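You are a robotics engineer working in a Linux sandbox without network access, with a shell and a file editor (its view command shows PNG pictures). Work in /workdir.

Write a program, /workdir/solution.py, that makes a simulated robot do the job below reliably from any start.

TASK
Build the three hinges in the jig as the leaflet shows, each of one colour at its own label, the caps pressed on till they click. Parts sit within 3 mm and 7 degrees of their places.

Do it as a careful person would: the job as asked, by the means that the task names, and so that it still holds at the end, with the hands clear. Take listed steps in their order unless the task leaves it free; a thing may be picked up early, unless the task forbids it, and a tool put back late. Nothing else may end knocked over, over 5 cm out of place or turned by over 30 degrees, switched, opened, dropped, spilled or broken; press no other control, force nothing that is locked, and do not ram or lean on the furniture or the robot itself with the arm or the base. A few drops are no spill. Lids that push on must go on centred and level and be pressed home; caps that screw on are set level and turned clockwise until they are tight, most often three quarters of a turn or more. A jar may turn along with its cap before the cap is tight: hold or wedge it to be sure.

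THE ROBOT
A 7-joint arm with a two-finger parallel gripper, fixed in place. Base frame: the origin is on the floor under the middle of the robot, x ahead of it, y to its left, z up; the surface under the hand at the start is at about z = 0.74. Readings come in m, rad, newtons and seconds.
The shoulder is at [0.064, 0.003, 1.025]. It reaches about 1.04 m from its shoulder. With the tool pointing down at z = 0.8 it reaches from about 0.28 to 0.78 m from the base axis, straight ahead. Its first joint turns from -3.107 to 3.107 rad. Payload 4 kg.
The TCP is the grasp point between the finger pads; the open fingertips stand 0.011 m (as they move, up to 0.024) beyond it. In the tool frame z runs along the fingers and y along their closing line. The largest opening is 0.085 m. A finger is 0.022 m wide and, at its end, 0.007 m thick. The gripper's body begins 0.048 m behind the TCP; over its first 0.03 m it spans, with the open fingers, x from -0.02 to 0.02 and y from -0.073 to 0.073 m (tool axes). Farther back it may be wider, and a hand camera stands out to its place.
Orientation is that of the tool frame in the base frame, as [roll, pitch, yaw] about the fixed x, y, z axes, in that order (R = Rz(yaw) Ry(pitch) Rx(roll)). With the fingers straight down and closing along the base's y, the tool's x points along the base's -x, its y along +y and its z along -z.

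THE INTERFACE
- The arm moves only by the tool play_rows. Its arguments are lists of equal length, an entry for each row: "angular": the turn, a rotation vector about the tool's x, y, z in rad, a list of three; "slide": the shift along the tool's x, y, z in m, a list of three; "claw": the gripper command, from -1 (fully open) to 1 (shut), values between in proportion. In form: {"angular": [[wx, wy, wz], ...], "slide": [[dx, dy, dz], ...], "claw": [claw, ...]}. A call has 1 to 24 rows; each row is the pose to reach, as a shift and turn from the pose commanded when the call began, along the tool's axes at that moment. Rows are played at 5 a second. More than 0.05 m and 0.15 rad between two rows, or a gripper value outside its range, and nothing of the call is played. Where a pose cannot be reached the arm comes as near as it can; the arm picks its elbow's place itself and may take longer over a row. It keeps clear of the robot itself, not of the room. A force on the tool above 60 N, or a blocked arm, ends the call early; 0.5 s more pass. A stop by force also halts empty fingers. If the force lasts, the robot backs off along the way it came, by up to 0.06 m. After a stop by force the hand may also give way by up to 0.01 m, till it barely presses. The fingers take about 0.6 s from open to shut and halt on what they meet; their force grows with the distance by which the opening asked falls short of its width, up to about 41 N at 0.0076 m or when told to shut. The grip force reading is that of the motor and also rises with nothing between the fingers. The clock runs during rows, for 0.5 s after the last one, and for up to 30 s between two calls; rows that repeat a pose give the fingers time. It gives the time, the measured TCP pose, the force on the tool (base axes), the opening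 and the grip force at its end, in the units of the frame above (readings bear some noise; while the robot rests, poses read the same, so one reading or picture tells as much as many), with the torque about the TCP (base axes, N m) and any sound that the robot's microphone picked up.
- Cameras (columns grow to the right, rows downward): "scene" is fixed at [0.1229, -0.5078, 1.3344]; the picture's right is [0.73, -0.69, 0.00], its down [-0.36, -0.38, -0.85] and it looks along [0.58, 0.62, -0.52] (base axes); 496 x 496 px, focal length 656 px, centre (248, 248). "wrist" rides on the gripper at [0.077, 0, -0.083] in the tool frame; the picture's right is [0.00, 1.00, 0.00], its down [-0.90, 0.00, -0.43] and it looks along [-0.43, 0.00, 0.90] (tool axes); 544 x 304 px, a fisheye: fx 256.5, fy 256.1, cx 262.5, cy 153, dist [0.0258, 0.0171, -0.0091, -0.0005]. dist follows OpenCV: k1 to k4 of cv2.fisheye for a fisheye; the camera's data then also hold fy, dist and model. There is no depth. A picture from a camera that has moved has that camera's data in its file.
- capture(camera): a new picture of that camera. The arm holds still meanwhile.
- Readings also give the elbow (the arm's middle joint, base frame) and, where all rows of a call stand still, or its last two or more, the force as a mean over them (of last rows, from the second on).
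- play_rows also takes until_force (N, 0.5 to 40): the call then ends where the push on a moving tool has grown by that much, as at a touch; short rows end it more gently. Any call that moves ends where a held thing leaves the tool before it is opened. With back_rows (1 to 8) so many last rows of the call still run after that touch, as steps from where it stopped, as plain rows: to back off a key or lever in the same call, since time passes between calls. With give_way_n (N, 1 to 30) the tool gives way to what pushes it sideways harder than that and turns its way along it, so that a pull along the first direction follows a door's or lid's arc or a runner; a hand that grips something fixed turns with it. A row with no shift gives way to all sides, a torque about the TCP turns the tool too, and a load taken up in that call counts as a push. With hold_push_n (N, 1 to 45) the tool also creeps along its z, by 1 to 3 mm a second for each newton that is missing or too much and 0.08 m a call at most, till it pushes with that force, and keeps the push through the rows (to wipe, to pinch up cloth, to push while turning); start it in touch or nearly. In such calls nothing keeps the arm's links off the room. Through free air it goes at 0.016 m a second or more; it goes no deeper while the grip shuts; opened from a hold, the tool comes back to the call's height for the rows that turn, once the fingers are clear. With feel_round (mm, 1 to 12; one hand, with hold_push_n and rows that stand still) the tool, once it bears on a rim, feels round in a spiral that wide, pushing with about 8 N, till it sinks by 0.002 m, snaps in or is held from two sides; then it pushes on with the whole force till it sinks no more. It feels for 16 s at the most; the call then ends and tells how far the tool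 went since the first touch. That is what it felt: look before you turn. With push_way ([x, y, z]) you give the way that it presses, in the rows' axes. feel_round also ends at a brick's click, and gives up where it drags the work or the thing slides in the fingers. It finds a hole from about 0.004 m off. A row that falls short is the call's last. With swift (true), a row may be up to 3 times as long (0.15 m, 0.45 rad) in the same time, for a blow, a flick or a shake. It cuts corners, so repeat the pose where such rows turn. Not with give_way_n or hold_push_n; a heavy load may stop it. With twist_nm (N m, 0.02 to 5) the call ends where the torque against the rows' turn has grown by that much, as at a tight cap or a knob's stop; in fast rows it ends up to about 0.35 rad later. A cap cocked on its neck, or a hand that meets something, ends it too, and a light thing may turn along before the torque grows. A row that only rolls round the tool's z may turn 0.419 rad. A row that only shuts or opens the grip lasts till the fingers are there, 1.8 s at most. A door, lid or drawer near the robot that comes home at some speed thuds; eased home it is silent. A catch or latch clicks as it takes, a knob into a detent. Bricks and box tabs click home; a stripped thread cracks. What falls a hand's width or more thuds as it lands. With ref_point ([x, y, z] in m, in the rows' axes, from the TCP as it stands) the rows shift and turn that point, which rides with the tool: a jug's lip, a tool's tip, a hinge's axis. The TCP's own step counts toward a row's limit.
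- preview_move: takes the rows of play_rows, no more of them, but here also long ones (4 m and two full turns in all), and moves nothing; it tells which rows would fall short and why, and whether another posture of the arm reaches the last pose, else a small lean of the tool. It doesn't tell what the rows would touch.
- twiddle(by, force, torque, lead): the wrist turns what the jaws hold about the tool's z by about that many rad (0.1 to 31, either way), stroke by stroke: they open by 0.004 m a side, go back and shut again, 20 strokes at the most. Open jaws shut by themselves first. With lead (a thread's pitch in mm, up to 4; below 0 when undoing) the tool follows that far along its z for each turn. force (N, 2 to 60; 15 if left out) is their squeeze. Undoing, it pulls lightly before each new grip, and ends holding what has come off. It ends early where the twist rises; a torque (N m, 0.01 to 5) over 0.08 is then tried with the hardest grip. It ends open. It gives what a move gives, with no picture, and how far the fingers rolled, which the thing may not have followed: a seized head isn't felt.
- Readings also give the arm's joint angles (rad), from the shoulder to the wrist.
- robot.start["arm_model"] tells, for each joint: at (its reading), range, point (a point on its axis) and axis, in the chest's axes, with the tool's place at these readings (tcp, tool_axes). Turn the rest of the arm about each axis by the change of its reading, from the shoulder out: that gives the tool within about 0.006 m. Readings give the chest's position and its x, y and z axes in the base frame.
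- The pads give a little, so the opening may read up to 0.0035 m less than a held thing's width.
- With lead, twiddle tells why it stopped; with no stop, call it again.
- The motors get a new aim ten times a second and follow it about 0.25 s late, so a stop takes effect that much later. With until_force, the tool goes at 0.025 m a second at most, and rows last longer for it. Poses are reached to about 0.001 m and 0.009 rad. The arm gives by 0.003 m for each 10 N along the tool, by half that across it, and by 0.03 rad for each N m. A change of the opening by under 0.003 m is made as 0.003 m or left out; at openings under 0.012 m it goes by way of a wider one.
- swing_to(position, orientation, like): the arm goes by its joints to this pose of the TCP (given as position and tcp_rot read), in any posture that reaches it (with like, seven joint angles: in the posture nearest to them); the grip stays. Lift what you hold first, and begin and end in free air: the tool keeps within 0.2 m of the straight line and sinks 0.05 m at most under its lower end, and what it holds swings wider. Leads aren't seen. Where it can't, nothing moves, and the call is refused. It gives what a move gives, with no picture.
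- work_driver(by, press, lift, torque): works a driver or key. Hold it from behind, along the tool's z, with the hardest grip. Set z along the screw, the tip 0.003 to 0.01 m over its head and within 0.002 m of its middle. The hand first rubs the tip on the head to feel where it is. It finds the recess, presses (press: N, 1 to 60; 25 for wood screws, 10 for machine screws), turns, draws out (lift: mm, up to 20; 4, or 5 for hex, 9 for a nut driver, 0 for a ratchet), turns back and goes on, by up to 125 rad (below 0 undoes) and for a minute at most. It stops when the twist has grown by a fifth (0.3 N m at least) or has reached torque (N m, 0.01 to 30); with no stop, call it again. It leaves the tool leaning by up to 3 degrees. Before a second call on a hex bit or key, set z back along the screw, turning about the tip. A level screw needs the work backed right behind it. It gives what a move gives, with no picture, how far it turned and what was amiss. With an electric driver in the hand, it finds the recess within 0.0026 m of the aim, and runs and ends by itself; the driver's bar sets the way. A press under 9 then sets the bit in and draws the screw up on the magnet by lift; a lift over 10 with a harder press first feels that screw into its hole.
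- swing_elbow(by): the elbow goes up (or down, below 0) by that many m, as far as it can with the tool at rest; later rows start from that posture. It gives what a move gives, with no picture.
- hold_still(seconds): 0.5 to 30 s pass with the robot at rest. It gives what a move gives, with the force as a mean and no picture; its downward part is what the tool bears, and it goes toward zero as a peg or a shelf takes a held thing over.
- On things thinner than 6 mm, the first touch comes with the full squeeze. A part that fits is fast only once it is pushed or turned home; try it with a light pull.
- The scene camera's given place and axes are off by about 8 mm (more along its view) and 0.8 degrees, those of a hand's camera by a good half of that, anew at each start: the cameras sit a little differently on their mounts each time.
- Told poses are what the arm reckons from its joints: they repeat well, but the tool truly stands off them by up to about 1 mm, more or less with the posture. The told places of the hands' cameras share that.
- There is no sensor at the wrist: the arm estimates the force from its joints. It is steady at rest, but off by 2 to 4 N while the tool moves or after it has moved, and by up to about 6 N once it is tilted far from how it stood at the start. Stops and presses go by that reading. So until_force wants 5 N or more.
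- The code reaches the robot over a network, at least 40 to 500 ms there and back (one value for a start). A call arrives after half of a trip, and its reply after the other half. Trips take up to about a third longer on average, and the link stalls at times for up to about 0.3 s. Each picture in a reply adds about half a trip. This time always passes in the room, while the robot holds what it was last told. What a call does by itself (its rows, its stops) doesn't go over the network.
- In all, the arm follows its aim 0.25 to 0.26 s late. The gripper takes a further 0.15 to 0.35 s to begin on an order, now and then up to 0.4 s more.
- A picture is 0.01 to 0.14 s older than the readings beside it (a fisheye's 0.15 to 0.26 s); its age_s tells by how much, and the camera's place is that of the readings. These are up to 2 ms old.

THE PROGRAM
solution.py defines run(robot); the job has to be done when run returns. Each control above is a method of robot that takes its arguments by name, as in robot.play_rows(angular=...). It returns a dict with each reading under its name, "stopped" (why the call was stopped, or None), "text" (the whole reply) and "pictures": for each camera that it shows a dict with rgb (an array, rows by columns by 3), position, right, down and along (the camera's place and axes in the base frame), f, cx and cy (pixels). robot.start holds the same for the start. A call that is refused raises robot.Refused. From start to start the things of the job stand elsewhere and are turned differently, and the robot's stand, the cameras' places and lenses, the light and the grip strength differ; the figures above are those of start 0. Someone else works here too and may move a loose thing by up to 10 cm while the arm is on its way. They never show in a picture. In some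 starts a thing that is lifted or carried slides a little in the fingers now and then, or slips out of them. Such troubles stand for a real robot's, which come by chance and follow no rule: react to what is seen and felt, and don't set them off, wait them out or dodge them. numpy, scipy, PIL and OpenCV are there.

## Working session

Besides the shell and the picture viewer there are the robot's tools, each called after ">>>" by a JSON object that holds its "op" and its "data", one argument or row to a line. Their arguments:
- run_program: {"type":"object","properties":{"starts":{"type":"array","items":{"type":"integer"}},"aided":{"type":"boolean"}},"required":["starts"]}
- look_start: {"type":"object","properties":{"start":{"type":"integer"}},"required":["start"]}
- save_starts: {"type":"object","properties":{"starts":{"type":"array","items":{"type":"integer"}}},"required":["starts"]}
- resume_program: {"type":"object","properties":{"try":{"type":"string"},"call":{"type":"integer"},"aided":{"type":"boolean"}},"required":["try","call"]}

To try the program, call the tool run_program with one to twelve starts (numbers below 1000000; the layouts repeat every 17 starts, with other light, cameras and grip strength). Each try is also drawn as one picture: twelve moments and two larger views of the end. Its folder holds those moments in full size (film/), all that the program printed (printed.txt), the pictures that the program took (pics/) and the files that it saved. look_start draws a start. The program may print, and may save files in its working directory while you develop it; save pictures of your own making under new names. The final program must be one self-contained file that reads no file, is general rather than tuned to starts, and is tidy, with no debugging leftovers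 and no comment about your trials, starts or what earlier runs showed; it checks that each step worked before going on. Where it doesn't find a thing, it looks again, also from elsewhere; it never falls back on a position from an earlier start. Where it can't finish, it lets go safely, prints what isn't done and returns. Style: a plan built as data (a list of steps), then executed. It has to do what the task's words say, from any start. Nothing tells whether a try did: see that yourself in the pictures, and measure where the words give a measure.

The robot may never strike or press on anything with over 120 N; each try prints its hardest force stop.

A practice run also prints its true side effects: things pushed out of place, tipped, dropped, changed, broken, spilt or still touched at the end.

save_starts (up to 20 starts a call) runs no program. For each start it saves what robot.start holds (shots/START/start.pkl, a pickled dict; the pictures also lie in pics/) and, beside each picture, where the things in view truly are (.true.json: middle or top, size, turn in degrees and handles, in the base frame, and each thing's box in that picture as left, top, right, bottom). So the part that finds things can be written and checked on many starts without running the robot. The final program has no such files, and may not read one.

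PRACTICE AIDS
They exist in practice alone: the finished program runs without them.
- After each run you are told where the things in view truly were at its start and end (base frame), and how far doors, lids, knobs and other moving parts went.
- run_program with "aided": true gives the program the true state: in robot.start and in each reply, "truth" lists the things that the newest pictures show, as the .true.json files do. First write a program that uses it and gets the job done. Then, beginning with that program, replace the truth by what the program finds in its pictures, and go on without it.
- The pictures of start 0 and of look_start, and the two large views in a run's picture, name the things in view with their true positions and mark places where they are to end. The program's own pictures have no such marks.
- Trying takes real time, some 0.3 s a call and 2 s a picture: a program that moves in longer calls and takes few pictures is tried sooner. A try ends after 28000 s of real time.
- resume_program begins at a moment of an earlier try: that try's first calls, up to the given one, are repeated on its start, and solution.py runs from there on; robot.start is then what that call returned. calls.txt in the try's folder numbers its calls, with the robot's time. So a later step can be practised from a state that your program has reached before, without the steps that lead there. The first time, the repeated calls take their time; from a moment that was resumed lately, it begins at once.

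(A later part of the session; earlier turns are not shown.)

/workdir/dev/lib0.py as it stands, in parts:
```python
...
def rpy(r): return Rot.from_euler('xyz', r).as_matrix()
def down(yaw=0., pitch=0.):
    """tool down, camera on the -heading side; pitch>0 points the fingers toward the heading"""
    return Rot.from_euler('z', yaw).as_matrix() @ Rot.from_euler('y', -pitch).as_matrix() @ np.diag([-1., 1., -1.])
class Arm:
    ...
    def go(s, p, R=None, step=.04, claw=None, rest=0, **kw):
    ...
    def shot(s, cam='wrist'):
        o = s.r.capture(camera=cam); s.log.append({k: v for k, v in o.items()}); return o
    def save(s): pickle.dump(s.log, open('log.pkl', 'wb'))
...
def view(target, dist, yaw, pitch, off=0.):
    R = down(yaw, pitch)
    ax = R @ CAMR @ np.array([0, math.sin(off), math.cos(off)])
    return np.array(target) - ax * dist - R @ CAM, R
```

View /workdir/tmp/a.png

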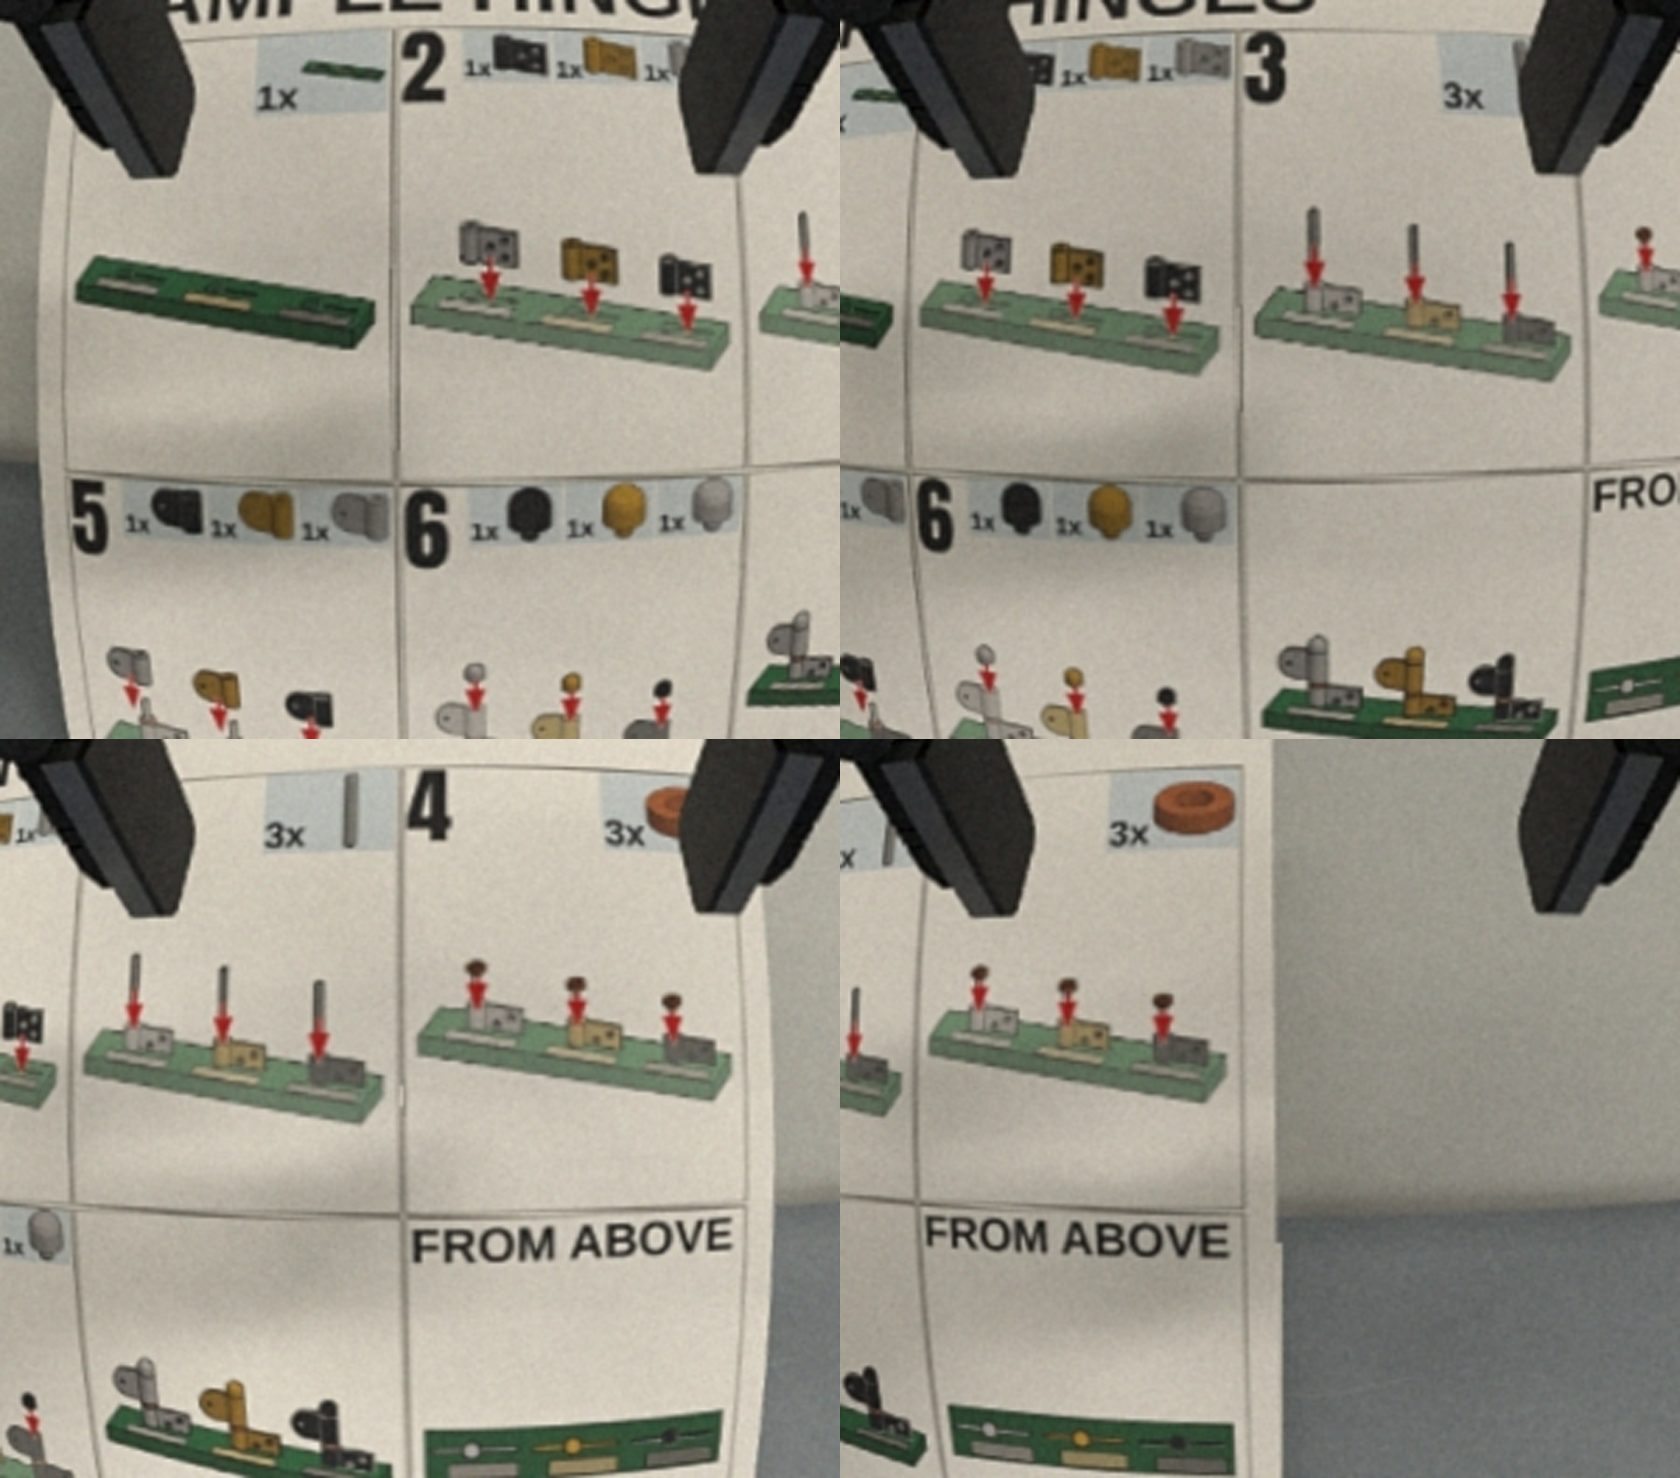

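View /workdir/tmp/b.png

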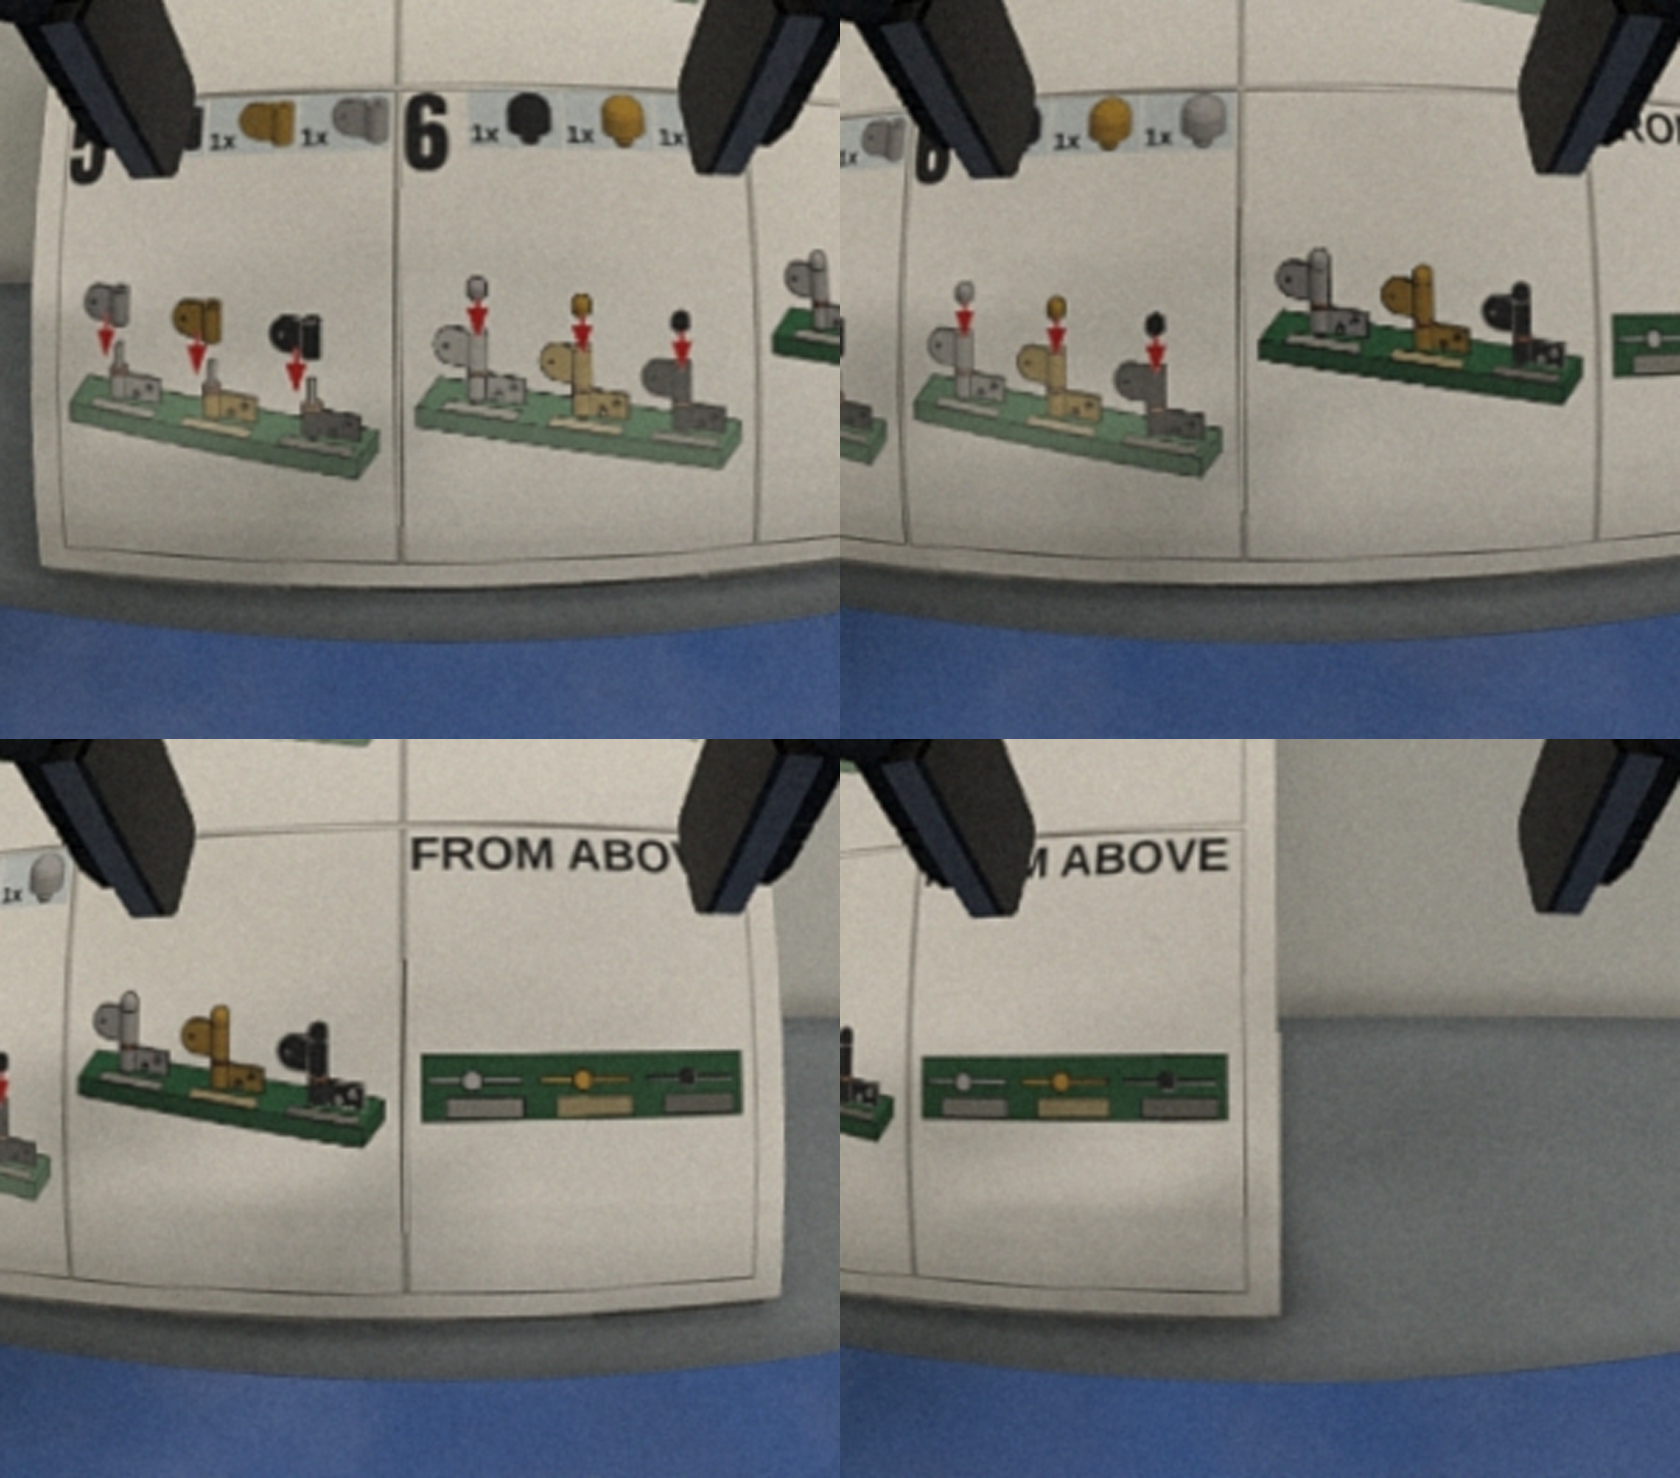

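```bash
cd /workdir; python3 -c "
import cv2,numpy as np
def L(n): 
    a=cv2.imread(f'runs/003_start0/pics/{n:03d}_wrist.png')[::-1,::-1]
    return cv2.resize(a,None,fx=1.7,fy=1.7,interpolation=cv2.INTER_CUBIC)
cv2.imwrite('tmp/a.png',np.vstack([np.hstack([L(28),L(35)]),np.hstack([L(38),L(43)]),np.hstack([L(45),L(48)])]))
"
```

```text
(no output)
```

View /workdir/tmp/a.png

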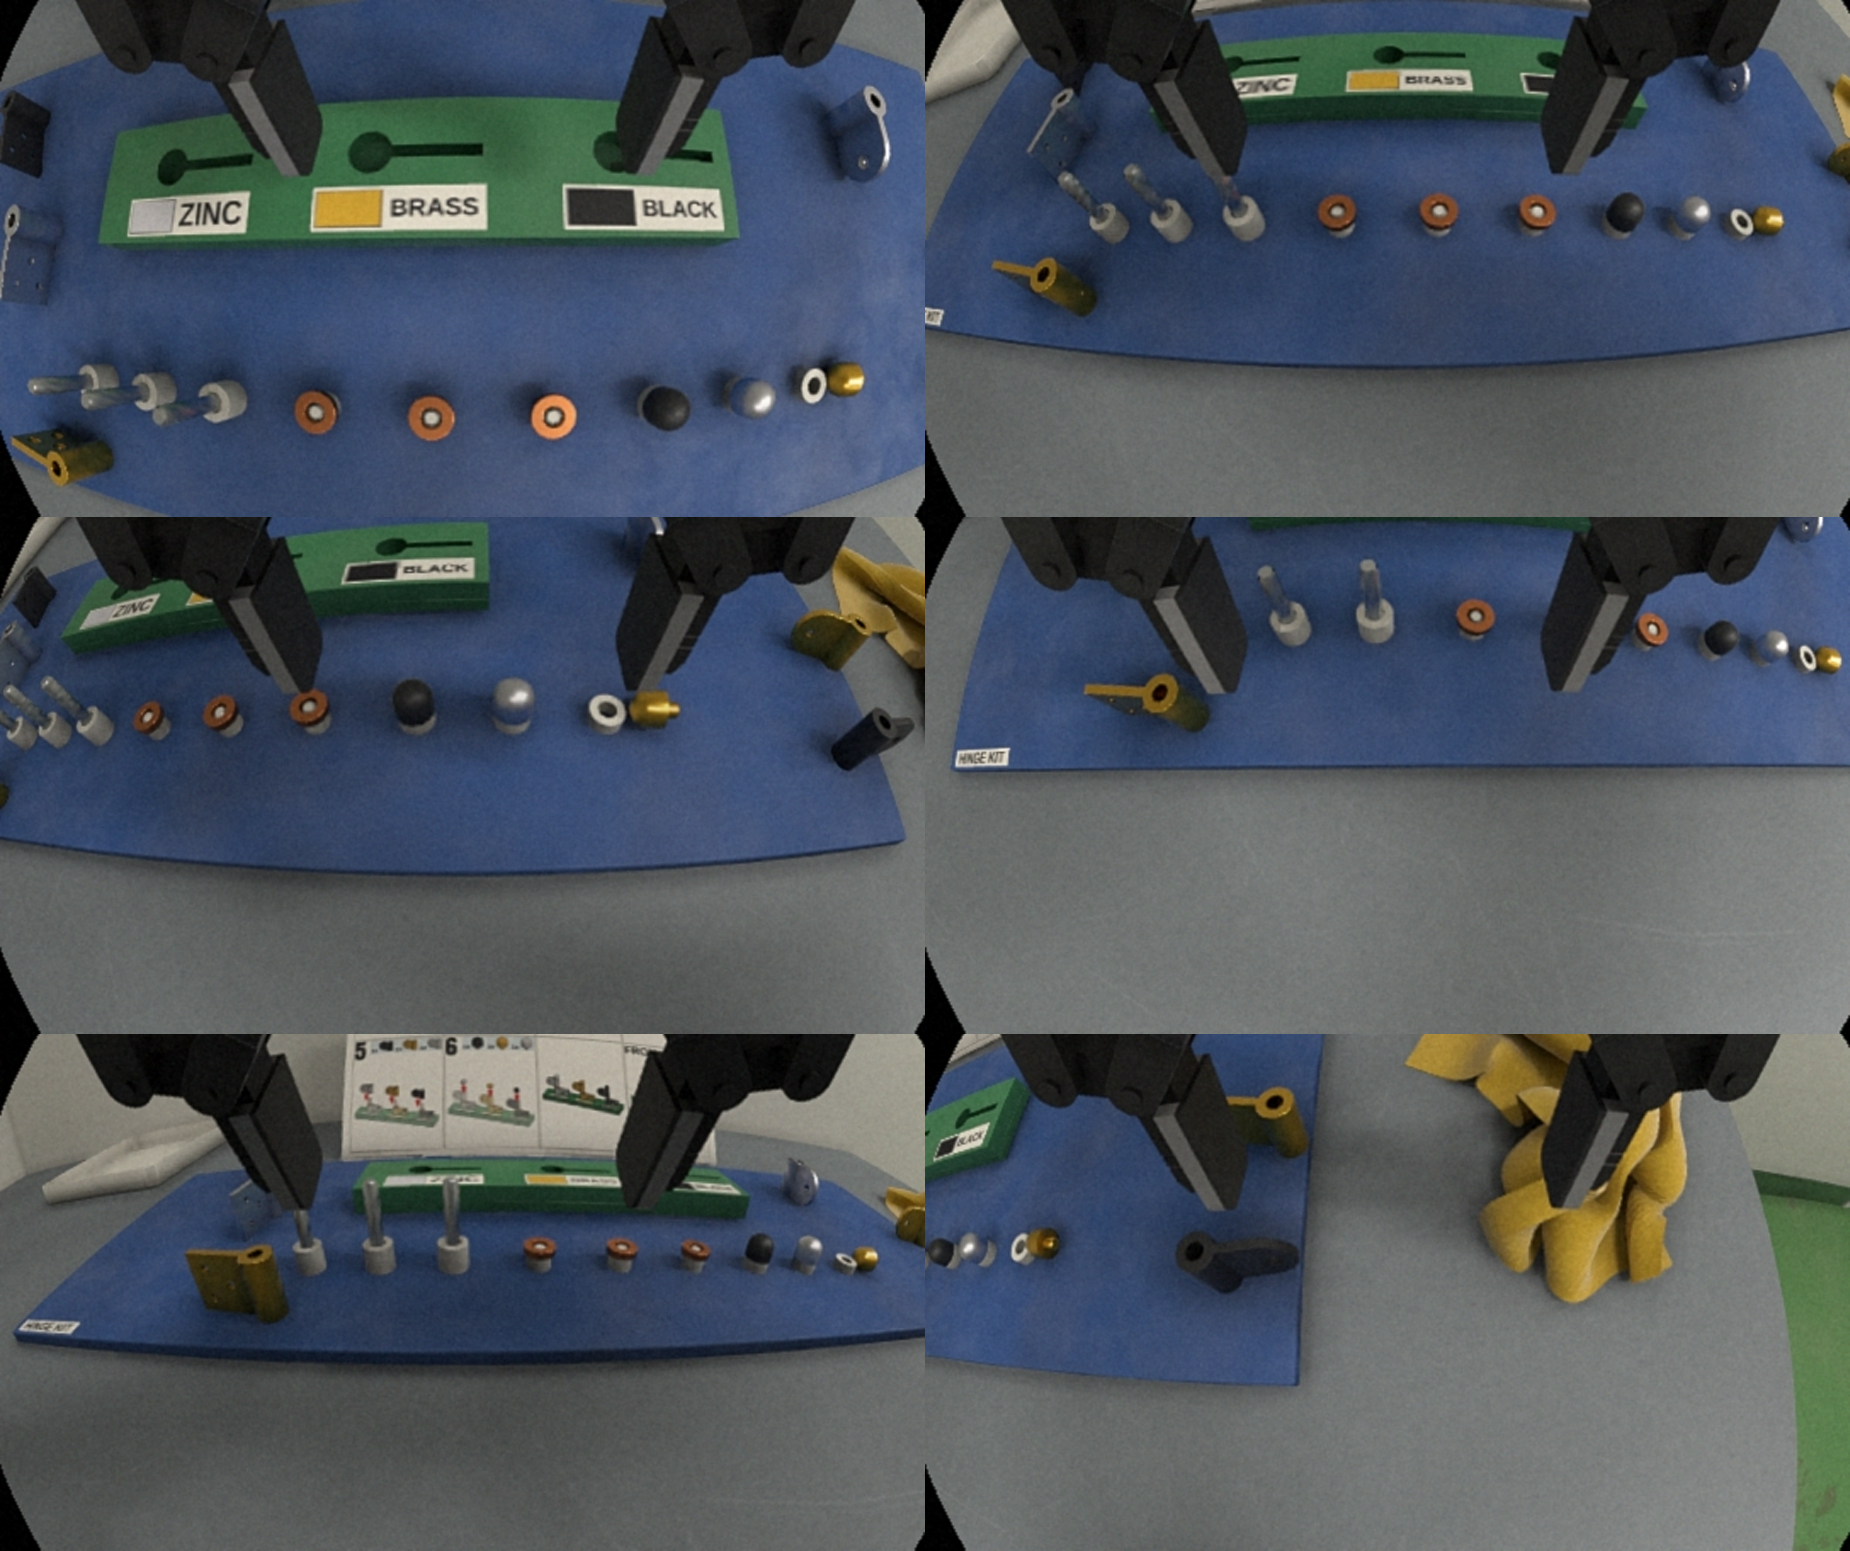

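```bash
cd /workdir; cat dev/lib0.py > solution.py; cat >> solution.py <<'E'
def run(robot):
    a = Arm(robot)
    def say(tag, o):
        Rm = rpy(o['tcp_rot'])
        print(tag, 't', o['t'], 'err', np.round((np.array(o['position'])-a.p)*1e3,1), np.round(Rot.from_matrix(Rm@a.R.T).as_rotvec()*1e3,0), o['joint angles'], o['elbow'], o['force'], o['gripper_width'], o['stopped'])
    p=np.array([.5,0.05,1.03]); R=down(math.pi)
    o = robot.swing_to(position=p.tolist(), orientation=Rot.from_matrix(R).as_euler('xyz').tolist(), like=[0.1,.5,0,1.4,0,1.25,0])
    print(o['text']); a.p,a.R=p,R
    say('swing',o)
    a.shot(); a.shot('scene')
    o=a.go([.4,0.05,.95],rest=2); say('',o)
    for c in [-1,-.3,.3,.6,.8,1]:
        o=a.go(a.p,claw=c,rest=4); say('claw %s'%c,o); print(o['gripper_force']); a.shot()
    a.go(a.p,claw=-1,rest=3)
    for yaw in [180,120,60,20,100,180,240,300,340,260,180]:
        p,R=view([.62,.11,.76],.19,math.radians(yaw),math.radians(-10))
        o=a.go(p,R,rest=2); say('yaw %s'%yaw,o); a.shot()
    for yaw,pit in [(180,-40),(180,15)]:
        p,R=view([.62,.11,.76],.19,math.radians(yaw),math.radians(pit))
        o=a.go(p,R,rest=2); say('yaw %s'%yaw,o); a.shot()
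    for t in [[.69,.22,.772],[.69,.13,.772],[.69,.04,.772],[.59,.25,.80],[.548,.316,.786],[.654,.352,.786],[.59,.11,.764],[.59,-.05,.77],[.573,-.23,.786],[.645,-.226,.786],[.717,-.12,.786]]:
        a.go(a.p+[0,0,.04])
        p,R=view(t,.155,math.pi,math.radians(-25))
        a.go(p+[0,0,.04],R)
        o=a.go(p,R,rest=2); say('',o); a.shot()
    a.go([.5,-.1,1.0],down(math.pi))
    for yaw in [180,137,92,47]:
        o=a.go([.45,-.16,.96],down(math.radians(yaw)),rest=2); say('',o); a.shot('scene')
    o=a.go([.6,0,.95],down(math.pi)); say('',o)
    o=a.go([.82,0,.95],down(math.pi)); say('',o); print(o['text'])
    o=a.go(a.p,rest=2); say('',o); print(o['text'])
    print(robot.preview_move(angular=[[0,0,0]],slide=[[.1,0,0]],claw=[-1]))
    a.save()
E
```

```text
(no output)
```

>>> {"op": "run_program", "data": {
  "starts": [0],
  "aided": true
}}

```text
start 0: the program ran to its end; ended at 163 s after 100 calls; force stops 0; side effects: none; picture: runs/004_start0/film.png
truly, at the start (base frame, m): hinge jig middle [0.69, 0.13, 0.761], turned -90.0 degrees; square hinge leaf middle [0.654, 0.352, 0.768], turned 174.0 degrees; hinge pin middle [0.59, 0.29, 0.776], turned -90.0 degrees; bearing washer middle [0.59, 0.158, 0.761], turned -90.0 degrees; round hinge leaf middle [0.717, -0.12, 0.768], turned -180.0 degrees; square hinge leaf middle [0.548, 0.316, 0.768], turned 83.0 degrees; hinge pin middle [0.59, 0.248, 0.776], turned -90.0 degrees; bearing washer middle [0.59, 0.11, 0.761], turned -90.0 degrees; round hinge leaf middle [0.645, -0.226, 0.768], turned 80.0 degrees; square hinge leaf middle [0.737, 0.391, 0.768], turned -162.0 degrees; hinge pin middle [0.59, 0.206, 0.776], turned -90.0 degrees; bearing washer middle [0.59, 0.062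, 0.761], turned -90.0 degrees; round hinge leaf middle [0.573, -0.23, 0.768], turned -84.0 degrees; hinge cap middle [0.59, -0.029, 0.762], turned -90.0 degrees; hinge cap middle [0.591, -0.095, 0.759], turned 4.0 degrees; hinge cap middle [0.59, 0.014, 0.762], turned -90.0 degrees
truly, at the end (base frame, m): hinge jig middle [0.69, 0.13, 0.761], turned -90.0 degrees; square hinge leaf middle [0.654, 0.352, 0.768], turned 174.0 degrees; hinge pin middle [0.59, 0.29, 0.776], turned -90.0 degrees; bearing washer middle [0.59, 0.158, 0.761], turned -90.0 degrees; round hinge leaf middle [0.717, -0.12, 0.768], turned -180.0 degrees; square hinge leaf middle [0.548, 0.316, 0.768], turned 83.0 degrees; hinge pin middle [0.59, 0.248, 0.776], turned -90.0 degrees; bearing washer middle [0.59, 0.11, 0.761], turned -90.0 degrees; round hinge leaf middle [0.645, -0.226, 0.768], turned 80.0 degrees; square hinge leaf middle [0.737, 0.391, 0.768], turned -162.0 degrees; hinge pin middle [0.59, 0.206, 0.776], turned -90.0 degrees; bearing washer middle [0.59, 0.062, 0.761], turned -90.0 degrees; round hinge leaf middle [0.573, -0.23, 0.768], turned -84.0 degrees; hinge cap middle [0.59, -0.029, 0.762], turned -90.0 degrees; hinge cap middle [0.591, -0.095, 0.759], turned 4.0 degrees; hinge cap middle [0.59, 0.014, 0.762], turned -90.0 degrees
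der); short by 0.099 m and 0.0 rad; no clear posture reaches the last pose from here; it does with the tool turned by [0.0, -0.524, 0.0] rad about the base axes)', 'truth': [{'name': 'hinge jig', 'centre': [0.69, 0.13, 0.761], 'size': [0.3, 0.06, 0.022], 'yaw': -90.0, 'tilt': 0, 'foot_top_z': [0.75, 0.772]}, {'name': 'square hinge leaf', 'centre': [0.654, 0.352, 0.768], 'size': [0.054, 0.018, 0.036], 'yaw': 174.0, 'tilt': 0, 'foot_top_z': [0.75, 0.786]}, {'name': 'hinge pin', 'centre': [0.59, 0.29, 0.776], 'size': [0.008, 0.008, 0.053], 'yaw': -90.0, 'tilt': 0, 'foot_top_z': [0.75, 0.803]}, {'name': 'bearing washer', 'centre': [0.59, 0.158, 0.761], 'size': [0.018, 0.017, 0.005], 'yaw': -90.0, 'tilt': 0, 'foot_top_z': [0.759, 0.764]}, {'name': 'round hinge leaf', 'centre': [0.717, -0.12, 0.768], 'size': [0.049, 0.017, 0.036], 'yaw': -180.0, 'tilt': 0, 'foot_top_z': [0.75, 0.786]}, {'name': 'square hinge leaf', 'centre': [0.548, 0.316, 0.768], 'size': [0.054, 0.018, 0.036], 'yaw': 83.0, 'tilt': 0, 'foot_top_z': [0.75, 0.786]}, {'name': 'hinge pin', 'centre': [0.59, 0.248, 0.776], 'size': [0.008, 0.008, 0.053], 'yaw': -90.0, 'tilt': 0, 'foot_top_z': [0.75, 0.803]}, {'name': 'bearing washer', 'centre': [0.59, 0.11, 0.761], 'size': [0.018, 0.017, 0.005], 'yaw': -90.0, 'tilt': 0, 'foot_top_z': [0.759, 0.764]}, {'name': 'round hinge leaf', 'centre': [0.645, -0.226, 0.768], 'size': [0.049, 0.017, 0.036], 'yaw': 80.0, 'tilt': 0, 'foot_top_z': [0.75, 0.786]}, {'name': 'square hinge leaf', 'centre': [0.737, 0.391, 0.768], 'size': [0.054, 0.018, 0.036], 'yaw': -162.0, 'tilt': 0, 'foot_top_z': [0.75, 0.786]}, {'name': 'hinge pin', 'centre': [0.59, 0.206, 0.776], 'size': [0.008, 0.008, 0.053], 'yaw': -90.0, 'tilt': 0, 'foot_top_z': [0.75, 0.803]}, {'name': 'bearing washer', 'centre':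 [0.59, 0.062, 0.761], 'size': [0.018, 0.017, 0.005], 'yaw': -90.0, 'tilt': 0, 'foot_top_z': [0.759, 0.764]}, {'name': 'round hinge leaf', 'centre': [0.573, -0.23, 0.768], 'size': [0.049, 0.017, 0.036], 'yaw': -84.0, 'tilt': 0, 'foot_top_z': [0.75, 0.786]}, {'name': 'hinge cap', 'centre': [0.59, -0.029, 0.762], 'size': [0.018, 0.018, 0.023], 'yaw': -90.0, 'tilt': 0, 'foot_top_z': [0.751, 0.774]}, {'name': 'hinge cap', 'centre': [0.591, -0.095, 0.759], 'size': [0.018, 0.018, 0.023], 'yaw': 4.0, 'tilt': 94, 'foot_top_z': [0.746, 0.771]}, {'name': 'hinge cap', 'centre': [0.59, 0.014, 0.762], 'size': [0.018, 0.018, 0.023], 'yaw': -90.0, 'tilt': 0, 'foot_top_z': [0.751, 0.774]}], 'pictures': {}}
```

```bash
cd /workdir; cat runs/004*/printed.txt | cut -c1-400
```

```text
t: 8.2
position: [0.4995, 0.0499, 1.0299]
tcp_rot: [-3.142, 0.0, -0.003]
force: [-1.4, -2.7, 0.6]
wrist_torque: [0.47, -0.42, -0.04]
gripper_width: 0.0853
gripper_force: 0.1
joint angles: [0.094, 0.339, -0.023, 1.497, 0.009, 1.306, -0.12]
elbow: [0.199, 0.0081, 1.422]
chest position: [0.0, 0.0001, 1.0248]
chest axes: [[1.0, 0.0, 0.0], [0.0, 1.0, 0.0], [0.0, 0.0, 1.0]]
swing t 8.2 err [-0.5 -0.1 -0.1] [-0.  0. -3.] [0.094, 0.339, -0.023, 1.497, 0.009, 1.306, -0.12] [0.199, 0.0081, 1.422] [-1.4, -2.7, 0.6] 0.0853 None
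 t 11.9 err [-0.2 -0.1  0.2] [-0.  0. -3.] [0.106, 0.202, -0.042, 1.969, 0.01, 0.97, -0.155] [0.1439, 0.004, 1.437] [-0.3, -1.0, 2.1] 0.0853 None
claw -1 t 13.9 err [-0.1 -0.2  0.1] [-0.  0. -3.] [0.106, 0.202, -0.042, 1.969, 0.01, 0.97, -0.155] [0.1451, 0.004, 1.437] [-0.4, -1.1, 2.1] 0.0853 None
0.1
claw -0.3 t 16.8 err [-0.1 -0.2  0.1] [-0.  0. -3.] [0.106, 0.202, -0.042, 1.969, 0.01, 0.97, -0.155] [0.1451, 0.004, 1.437] [-0.4, -1.1, 2.1] 0.0551 None
0.1
claw 0.3 t 19.6 err [-0.1 -0.2  0.1] [-0.  0. -3.] [0.106, 0.202, -0.042, 1.969, 0.01, 0.97, -0.155] [0.1451, 0.004, 1.437] [-0.4, -1.0, 2.1] 0.0299 None
0.0
claw 0.6 t 22.5 err [-0.1 -0.2  0.1] [-0.  0. -3.] [0.106, 0.202, -0.042, 1.969, 0.01, 0.97, -0.155] [0.1451, 0.004, 1.437] [-0.3, -1.1, 2.2] 0.0173 None
0.0
claw 0.8 t 25.6 err [-0.1 -0.2  0.1] [-0.  0. -3.] [0.106, 0.202, -0.042, 1.969, 0.01, 0.97, -0.155] [0.1451, 0.004, 1.437] [-0.4, -1.0, 2.2] 0.0083 None
0.1
claw 1 t 28.6 err [-0.1 -0.2  0.1] [-0.  0. -3.] [0.106, 0.202, -0.042, 1.969, 0.01, 0.97, -0.155] [0.1451, 0.004, 1.437] [-0.4, -1.0, 2.2] 0.0 None
33.3
yaw 180 t 34.5 err [ 0.1 -0.   0.1] [ 2.  2. -1.] [0.209, 0.681, -0.009, 1.576, 0.061, 0.717, -0.258] [0.3199, 0.0502, 1.3521] [-2.5, -1.0, -0.7] 0.0853 None
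yaw 120 t 38.3 err [ 0.5  0.1 -0.2] [-2.  3. -2.] [0.497, 0.784, 0.351, 1.4, -0.093, 0.948, -1.246] [0.325, 0.1372, 1.3209] [-1.1, -1.6, 1.7] 0.0853 None
yaw 60 t 41.8 err [-0.3 -0.  -0.1] [-5.  2.  0.] [0.532, 0.949, 0.583, 1.117, -0.335, 1.299, -2.121] [0.3599, 0.1689, 1.2671] [-1.8, -0.3, -0.2] 0.0853 None
yaw 20 t 44.8 err [ 0.4 -0.2 -0.2] [-2.  2. -3.] [0.482, 1.014, 0.684, 1.012, -0.513, 1.447, -2.7] [0.3821, 0.16, 1.2428] [-1.9, -1.0, 1.9] 0.0853 None
yaw 100 t 48.7 err [-0.4  0.4  0.3] [-1. -4.  2.] [0.536, 0.834, 0.438, 1.314, -0.166, 1.054, -1.541] [0.3332, 0.155, 1.305] [-1.5, -0.3, -1.3] 0.0853 None
yaw 180 t 52.6 err [-0.2  0.2  0.5] [-4.  2. -1.] [0.208, 0.681, -0.017, 1.576, 0.079, 0.719, -0.278] [0.32, 0.0491, 1.352] [0.0, -0.5, -0.3] 0.0853 None
yaw 240 t 56.1 err [-0.6  0.1  0.4] [ 5. -1. -2.] [-0.155, 0.771, -0.44, 1.48, 0.218, 0.836, 0.754] [0.347, -0.051, 1.3281] [-1.8, -0.3, 1.1] 0.0853 None
yaw 300 t 59.6 err [-0.3  0.2 -0.1] [-7.  0. -1.] [-0.222, 0.967, -0.695, 1.189, 0.422, 1.204, 1.688] [0.3939, -0.082, 1.2668] [-2.3, -1.2, 0.8] 0.0853 None
yaw 340 t 62.5 err [-0.5  0.4  0.2] [ 3. -2.  1.] [-0.168, 1.063, -0.798, 1.026, 0.569, 1.41, 2.304] [0.419, -0.068, 1.2341] [-0.9, 0.3, 1.4] 0.0853 None
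yaw 260 t 66.4 err [-0.  -0.   0.5] [ 3. -4. -2.] [-0.215, 0.836, -0.552, 1.395, 0.288, 0.944, 1.068] [0.3619, -0.0718, 1.3091] [-0.8, -0.2, 1.1] 0.0853 None
yaw 180 t 70.3 err [-0.4  0.3  0.3] [ 2. -1.  2.] [0.202, 0.679, -0.021, 1.58, 0.077, 0.712, -0.269] [0.32, 0.0481, 1.3519] [-0.5, -1.6, 2.2] 0.0853 None
yaw 180 t 73.3 err [-0.1  0.   0.5] [0. 3. 3.] [0.684, 0.639, 0.473, 2.265, 0.087, -0.372, -0.478] [0.26, 0.1551, 1.3609] [-0.6, -2.0, -0.8] 0.0853 None
yaw 180 t 77.2 err [-0.1  0.1  0.4] [-2.  4.  0.] [0.129, 1.093, -0.105, 0.726, 0.044, 1.587, -0.195] [0.431, 0.0431, 1.2189] [-1.7, 0.2, 1.8] 0.0853 None
 t 83.2 err [ 0.1 -0.3 -0.1] [-3.  1.  3.] [0.428, 0.778, -0.017, 1.587, 0.489, 0.422, -0.845] [0.3312, 0.118, 1.324] [-0.7, -1.9, -0.2] 0.0853 None
 t 88.5 err [-0.2 -0.1  0.1] [-3.  1.  3.] [0.241, 0.73, -0.045, 1.707, 0.473, 0.318, -0.686] [0.3332, 0.0611, 1.3388] [-0.8, -0.4, 0.2] 0.0853 None
 t 93.8 err [-0.  -0.1  0.5] [-3.  1.  3.] [0.002, 0.709, -0.122, 1.761, 0.449, 0.264, -0.483] [0.3331, -0.0051, 1.3451] [-1.3, -0.7, 0.3] 0.0853 None
 t 99.6 err [ 0.2 -0.2  0.2] [-3.  1.  4.] [0.661, 0.611, 0.094, 1.834, 0.522, 0.379, -1.045] [0.254, 0.1441, 1.3691] [-0.9, -1.8, 1.7] 0.0853 None
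 t 104.5 err [-0.3 -0.1  0.3] [-1.  0.  1.] [0.86, 0.653, 0.133, 1.815, 0.564, 0.417, -1.255] [0.2311, 0.191, 1.3591] [-1.4, -2.4, 1.1] 0.0853 None
 t 111.3 err [0.3 0.4 0.3] [-1.  0.  1.] [0.698, 0.827, 0.026, 1.414, 0.456, 0.604, -1.021] [0.3011, 0.1949, 1.3099] [-1.1, -2.1, 0.3] 0.0853 None
 t 117.2 err [-0.2 -0.2  0.5] [-1.  1.  1.] [0.398, 0.602, 0.15, 2.068, 0.565, 0.07, -0.846] [0.2821, 0.0879, 1.3709] [-0.9, 0.0, 2.1] 0.0853 None
 t 122.9 err [-0.2  0.4  0.3] [-1.  1.  1.] [-0.25, 0.579, -0.152, 2.098, 0.567, 0.044, -0.419] [0.2811, -0.062, 1.377] [-1.7, -1.4, 1.6] 0.0853 None
 t 128.6 err [ 0.1  0.3 -0.1] [0. 2. 3.] [-1.009, 0.705, -0.628, 1.915, 0.588, 0.286, 0.044] [0.198, -0.232, 1.347] [-0.5, -1.4, 2.0] 0.0853 None
 t 133.7 err [ 0.3 -0.4  0.1] [-1.  1.  3.] [-0.878, 0.796, -0.618, 1.703, 0.597, 0.401, -0.009] [0.245, -0.234, 1.322] [-0.4, -0.4, 1.4] 0.0853 None
 t 139.0 err [0.2 0.4 0.1] [-2.  1.  2.] [-0.546, 0.813, -0.515, 1.595, 0.646, 0.438, -0.281] [0.3161, -0.163, 1.316] [0.2, -1.6, -0.1] 0.0853 None
 t 143.8 err [-0.3  0.2  0.1] [1. 0. 2.] [-0.899, 0.452, -0.728, 1.698, 0.328, 1.119, 0.075] [0.1668, -0.145, 1.4049] [0.2, -0.6, 1.6] 0.0853 None
 t 147.0 err [-0.6 -0.4  0.5] [ 3. -2. -2.] [-0.785, 0.408, -0.546, 1.702, 0.23, 1.096, -0.583] [0.1719, -0.1211, 1.4121] [-1.2, -1.5, 0.3] 0.0853 None
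 t 150.1 err [-0.1  0.6  0.2] [ 2. -2. -0.] [-0.66, 0.38, -0.368, 1.707, 0.15, 1.082, -1.292] [0.178, -0.0989, 1.4161] [-0.9, -1.1, 0.0] 0.0853 None
 t 153.4 err [0.2 0.2 0.3] [-1. -4.  5.] [-0.517, 0.358, -0.171, 1.714, 0.068, 1.07, -1.991] [0.185, -0.0771, 1.4188] [-0.9, -1.8, 1.6] 0.0853 None
 t 158.3 err [-0.1  0.6  0.1] [-4.  4.  5.] [-0.367, 0.731, -0.716, 1.278, 0.475, 1.306, -0.339] [0.317, -0.106, 1.3409] [-0.4, -2.9, 1.0] 0.0853 None
 t 161.1 err [-62.3  -0.2  -0.6] [ 1. -3.  2.] [-0.003, 1.25, -0.585, 0.019, 0.581, 1.873, -0.005] [0.458, -0.0081, 1.1612] [-1.6, -0.6, 0.5] 0.0853 None
t: 161.1
position: [0.7577, -0.0002, 0.9494]
tcp_rot: [-3.141, -0.003, 0.002]
force: [-1.6, -0.6, 0.5]
wrist_torque: [0.07, -0.37, 0.13]
gripper_width: 0.0853
gripper_force: 0.1
joint angles: [-0.003, 1.25, -0.585, 0.019, 0.581, 1.873, -0.005]
elbow: [0.458, -0.0081, 1.1612]
out of reach, approached as far as the arm can: row 5 (row 5: joint 4 at its end (1 is at the shoulder); short by 0.026 m and 0.0 rad)
joints allow a turn about the tool's z of: [2.967, -2.967]
chest position: [0.0, 0.0001, 1.0248]
chest axes: [[1.0, 0.0, 0.0], [0.0, 1.0, 0.0], [0.0, 0.0, 1.0]]
 t 162.6 err [-62.3  -0.1  -0.5] [ 1. -3.  2.] [-0.003, 1.248, -0.585, 0.021, 0.581, 1.873, -0.005] [0.458, -0.0081, 1.1612] [-1.5, -0.7, 0.4] 0.0853 None
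t: 162.6
position: [0.7577, -0.0001, 0.9495]
tcp_rot: [-3.141, -0.003, 0.002]
force: [-1.5, -0.7, 0.4]
mean force: [-1.54, -0.72, 0.38]
wrist_torque: [0.09, -0.36, 0.12]
gripper_width: 0.0853
gripper_force: 0.0
joint angles: [-0.003, 1.248, -0.585, 0.021, 0.581, 1.873, -0.005]
elbow: [0.458, -0.0081, 1.1612]
joints allow a turn about the tool's z of: [2.967, -2.967]
chest position: [0.0, 0.0001, 1.0248]
chest axes: [[1.0, 0.0, 0.0], [0.0, 1.0, 0.0], [0.0, 0.0, 1.0]]
{'stopped': None, 'text': 'would fall short: row 1 (row 1: joint 4 at its end (1 is at the shoulder); short by 0.099 m and 0.0 rad; no clear posture reaches the last pose from here; it does with the tool turned by [0.0, -0.524, 0.0] rad about the base axes)', 'would fall short': 'row 1 (row 1: joint 4 at its end (1 is at the shoulder); short by 0.099 m and 0.0 rad; no clear posture reaches the las
```

```bash
cd /workdir; cat > dev/show.py <<'E'
import cv2,numpy as np,pickle,sys
def pics(run,cam='wrist'):
    L=pickle.load(open(run+'/log.pkl','rb'))
    return [o for o in L if cam in o['pictures']]
def sheet(ims,cols,scale,name):
    ims=[cv2.resize(np.ascontiguousarray(i[:,:,::-1]),None,fx=scale,fy=scale,interpolation=cv2.INTER_CUBIC) for i in ims]
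    while len(ims)%cols: ims.append(ims[0]*0)
    cv2.imwrite(name,np.vstack([np.hstack(ims[i:i+cols]) for i in range(0,len(ims),cols)]))
E
python3 -c "
import sys;sys.path.insert(0,'dev')
from show import *
S=pics('runs/004_start0','scene');W=pics('runs/004_start0')
print(len(S),len(W))
sheet([o['pictures']['scene']['rgb'] for o in S[1:]],2,1.7,'tmp/a.png')
sheet([o['pictures']['wrist']['rgb'] for o in W[1:7]],2,1.6,'tmp/b.png')
sheet([o['pictures']['wrist']['rgb'][70:230,180:350] for o in W[20:31]],4,2.8,'tmp/c.png')
"
```

```text
5 31
```

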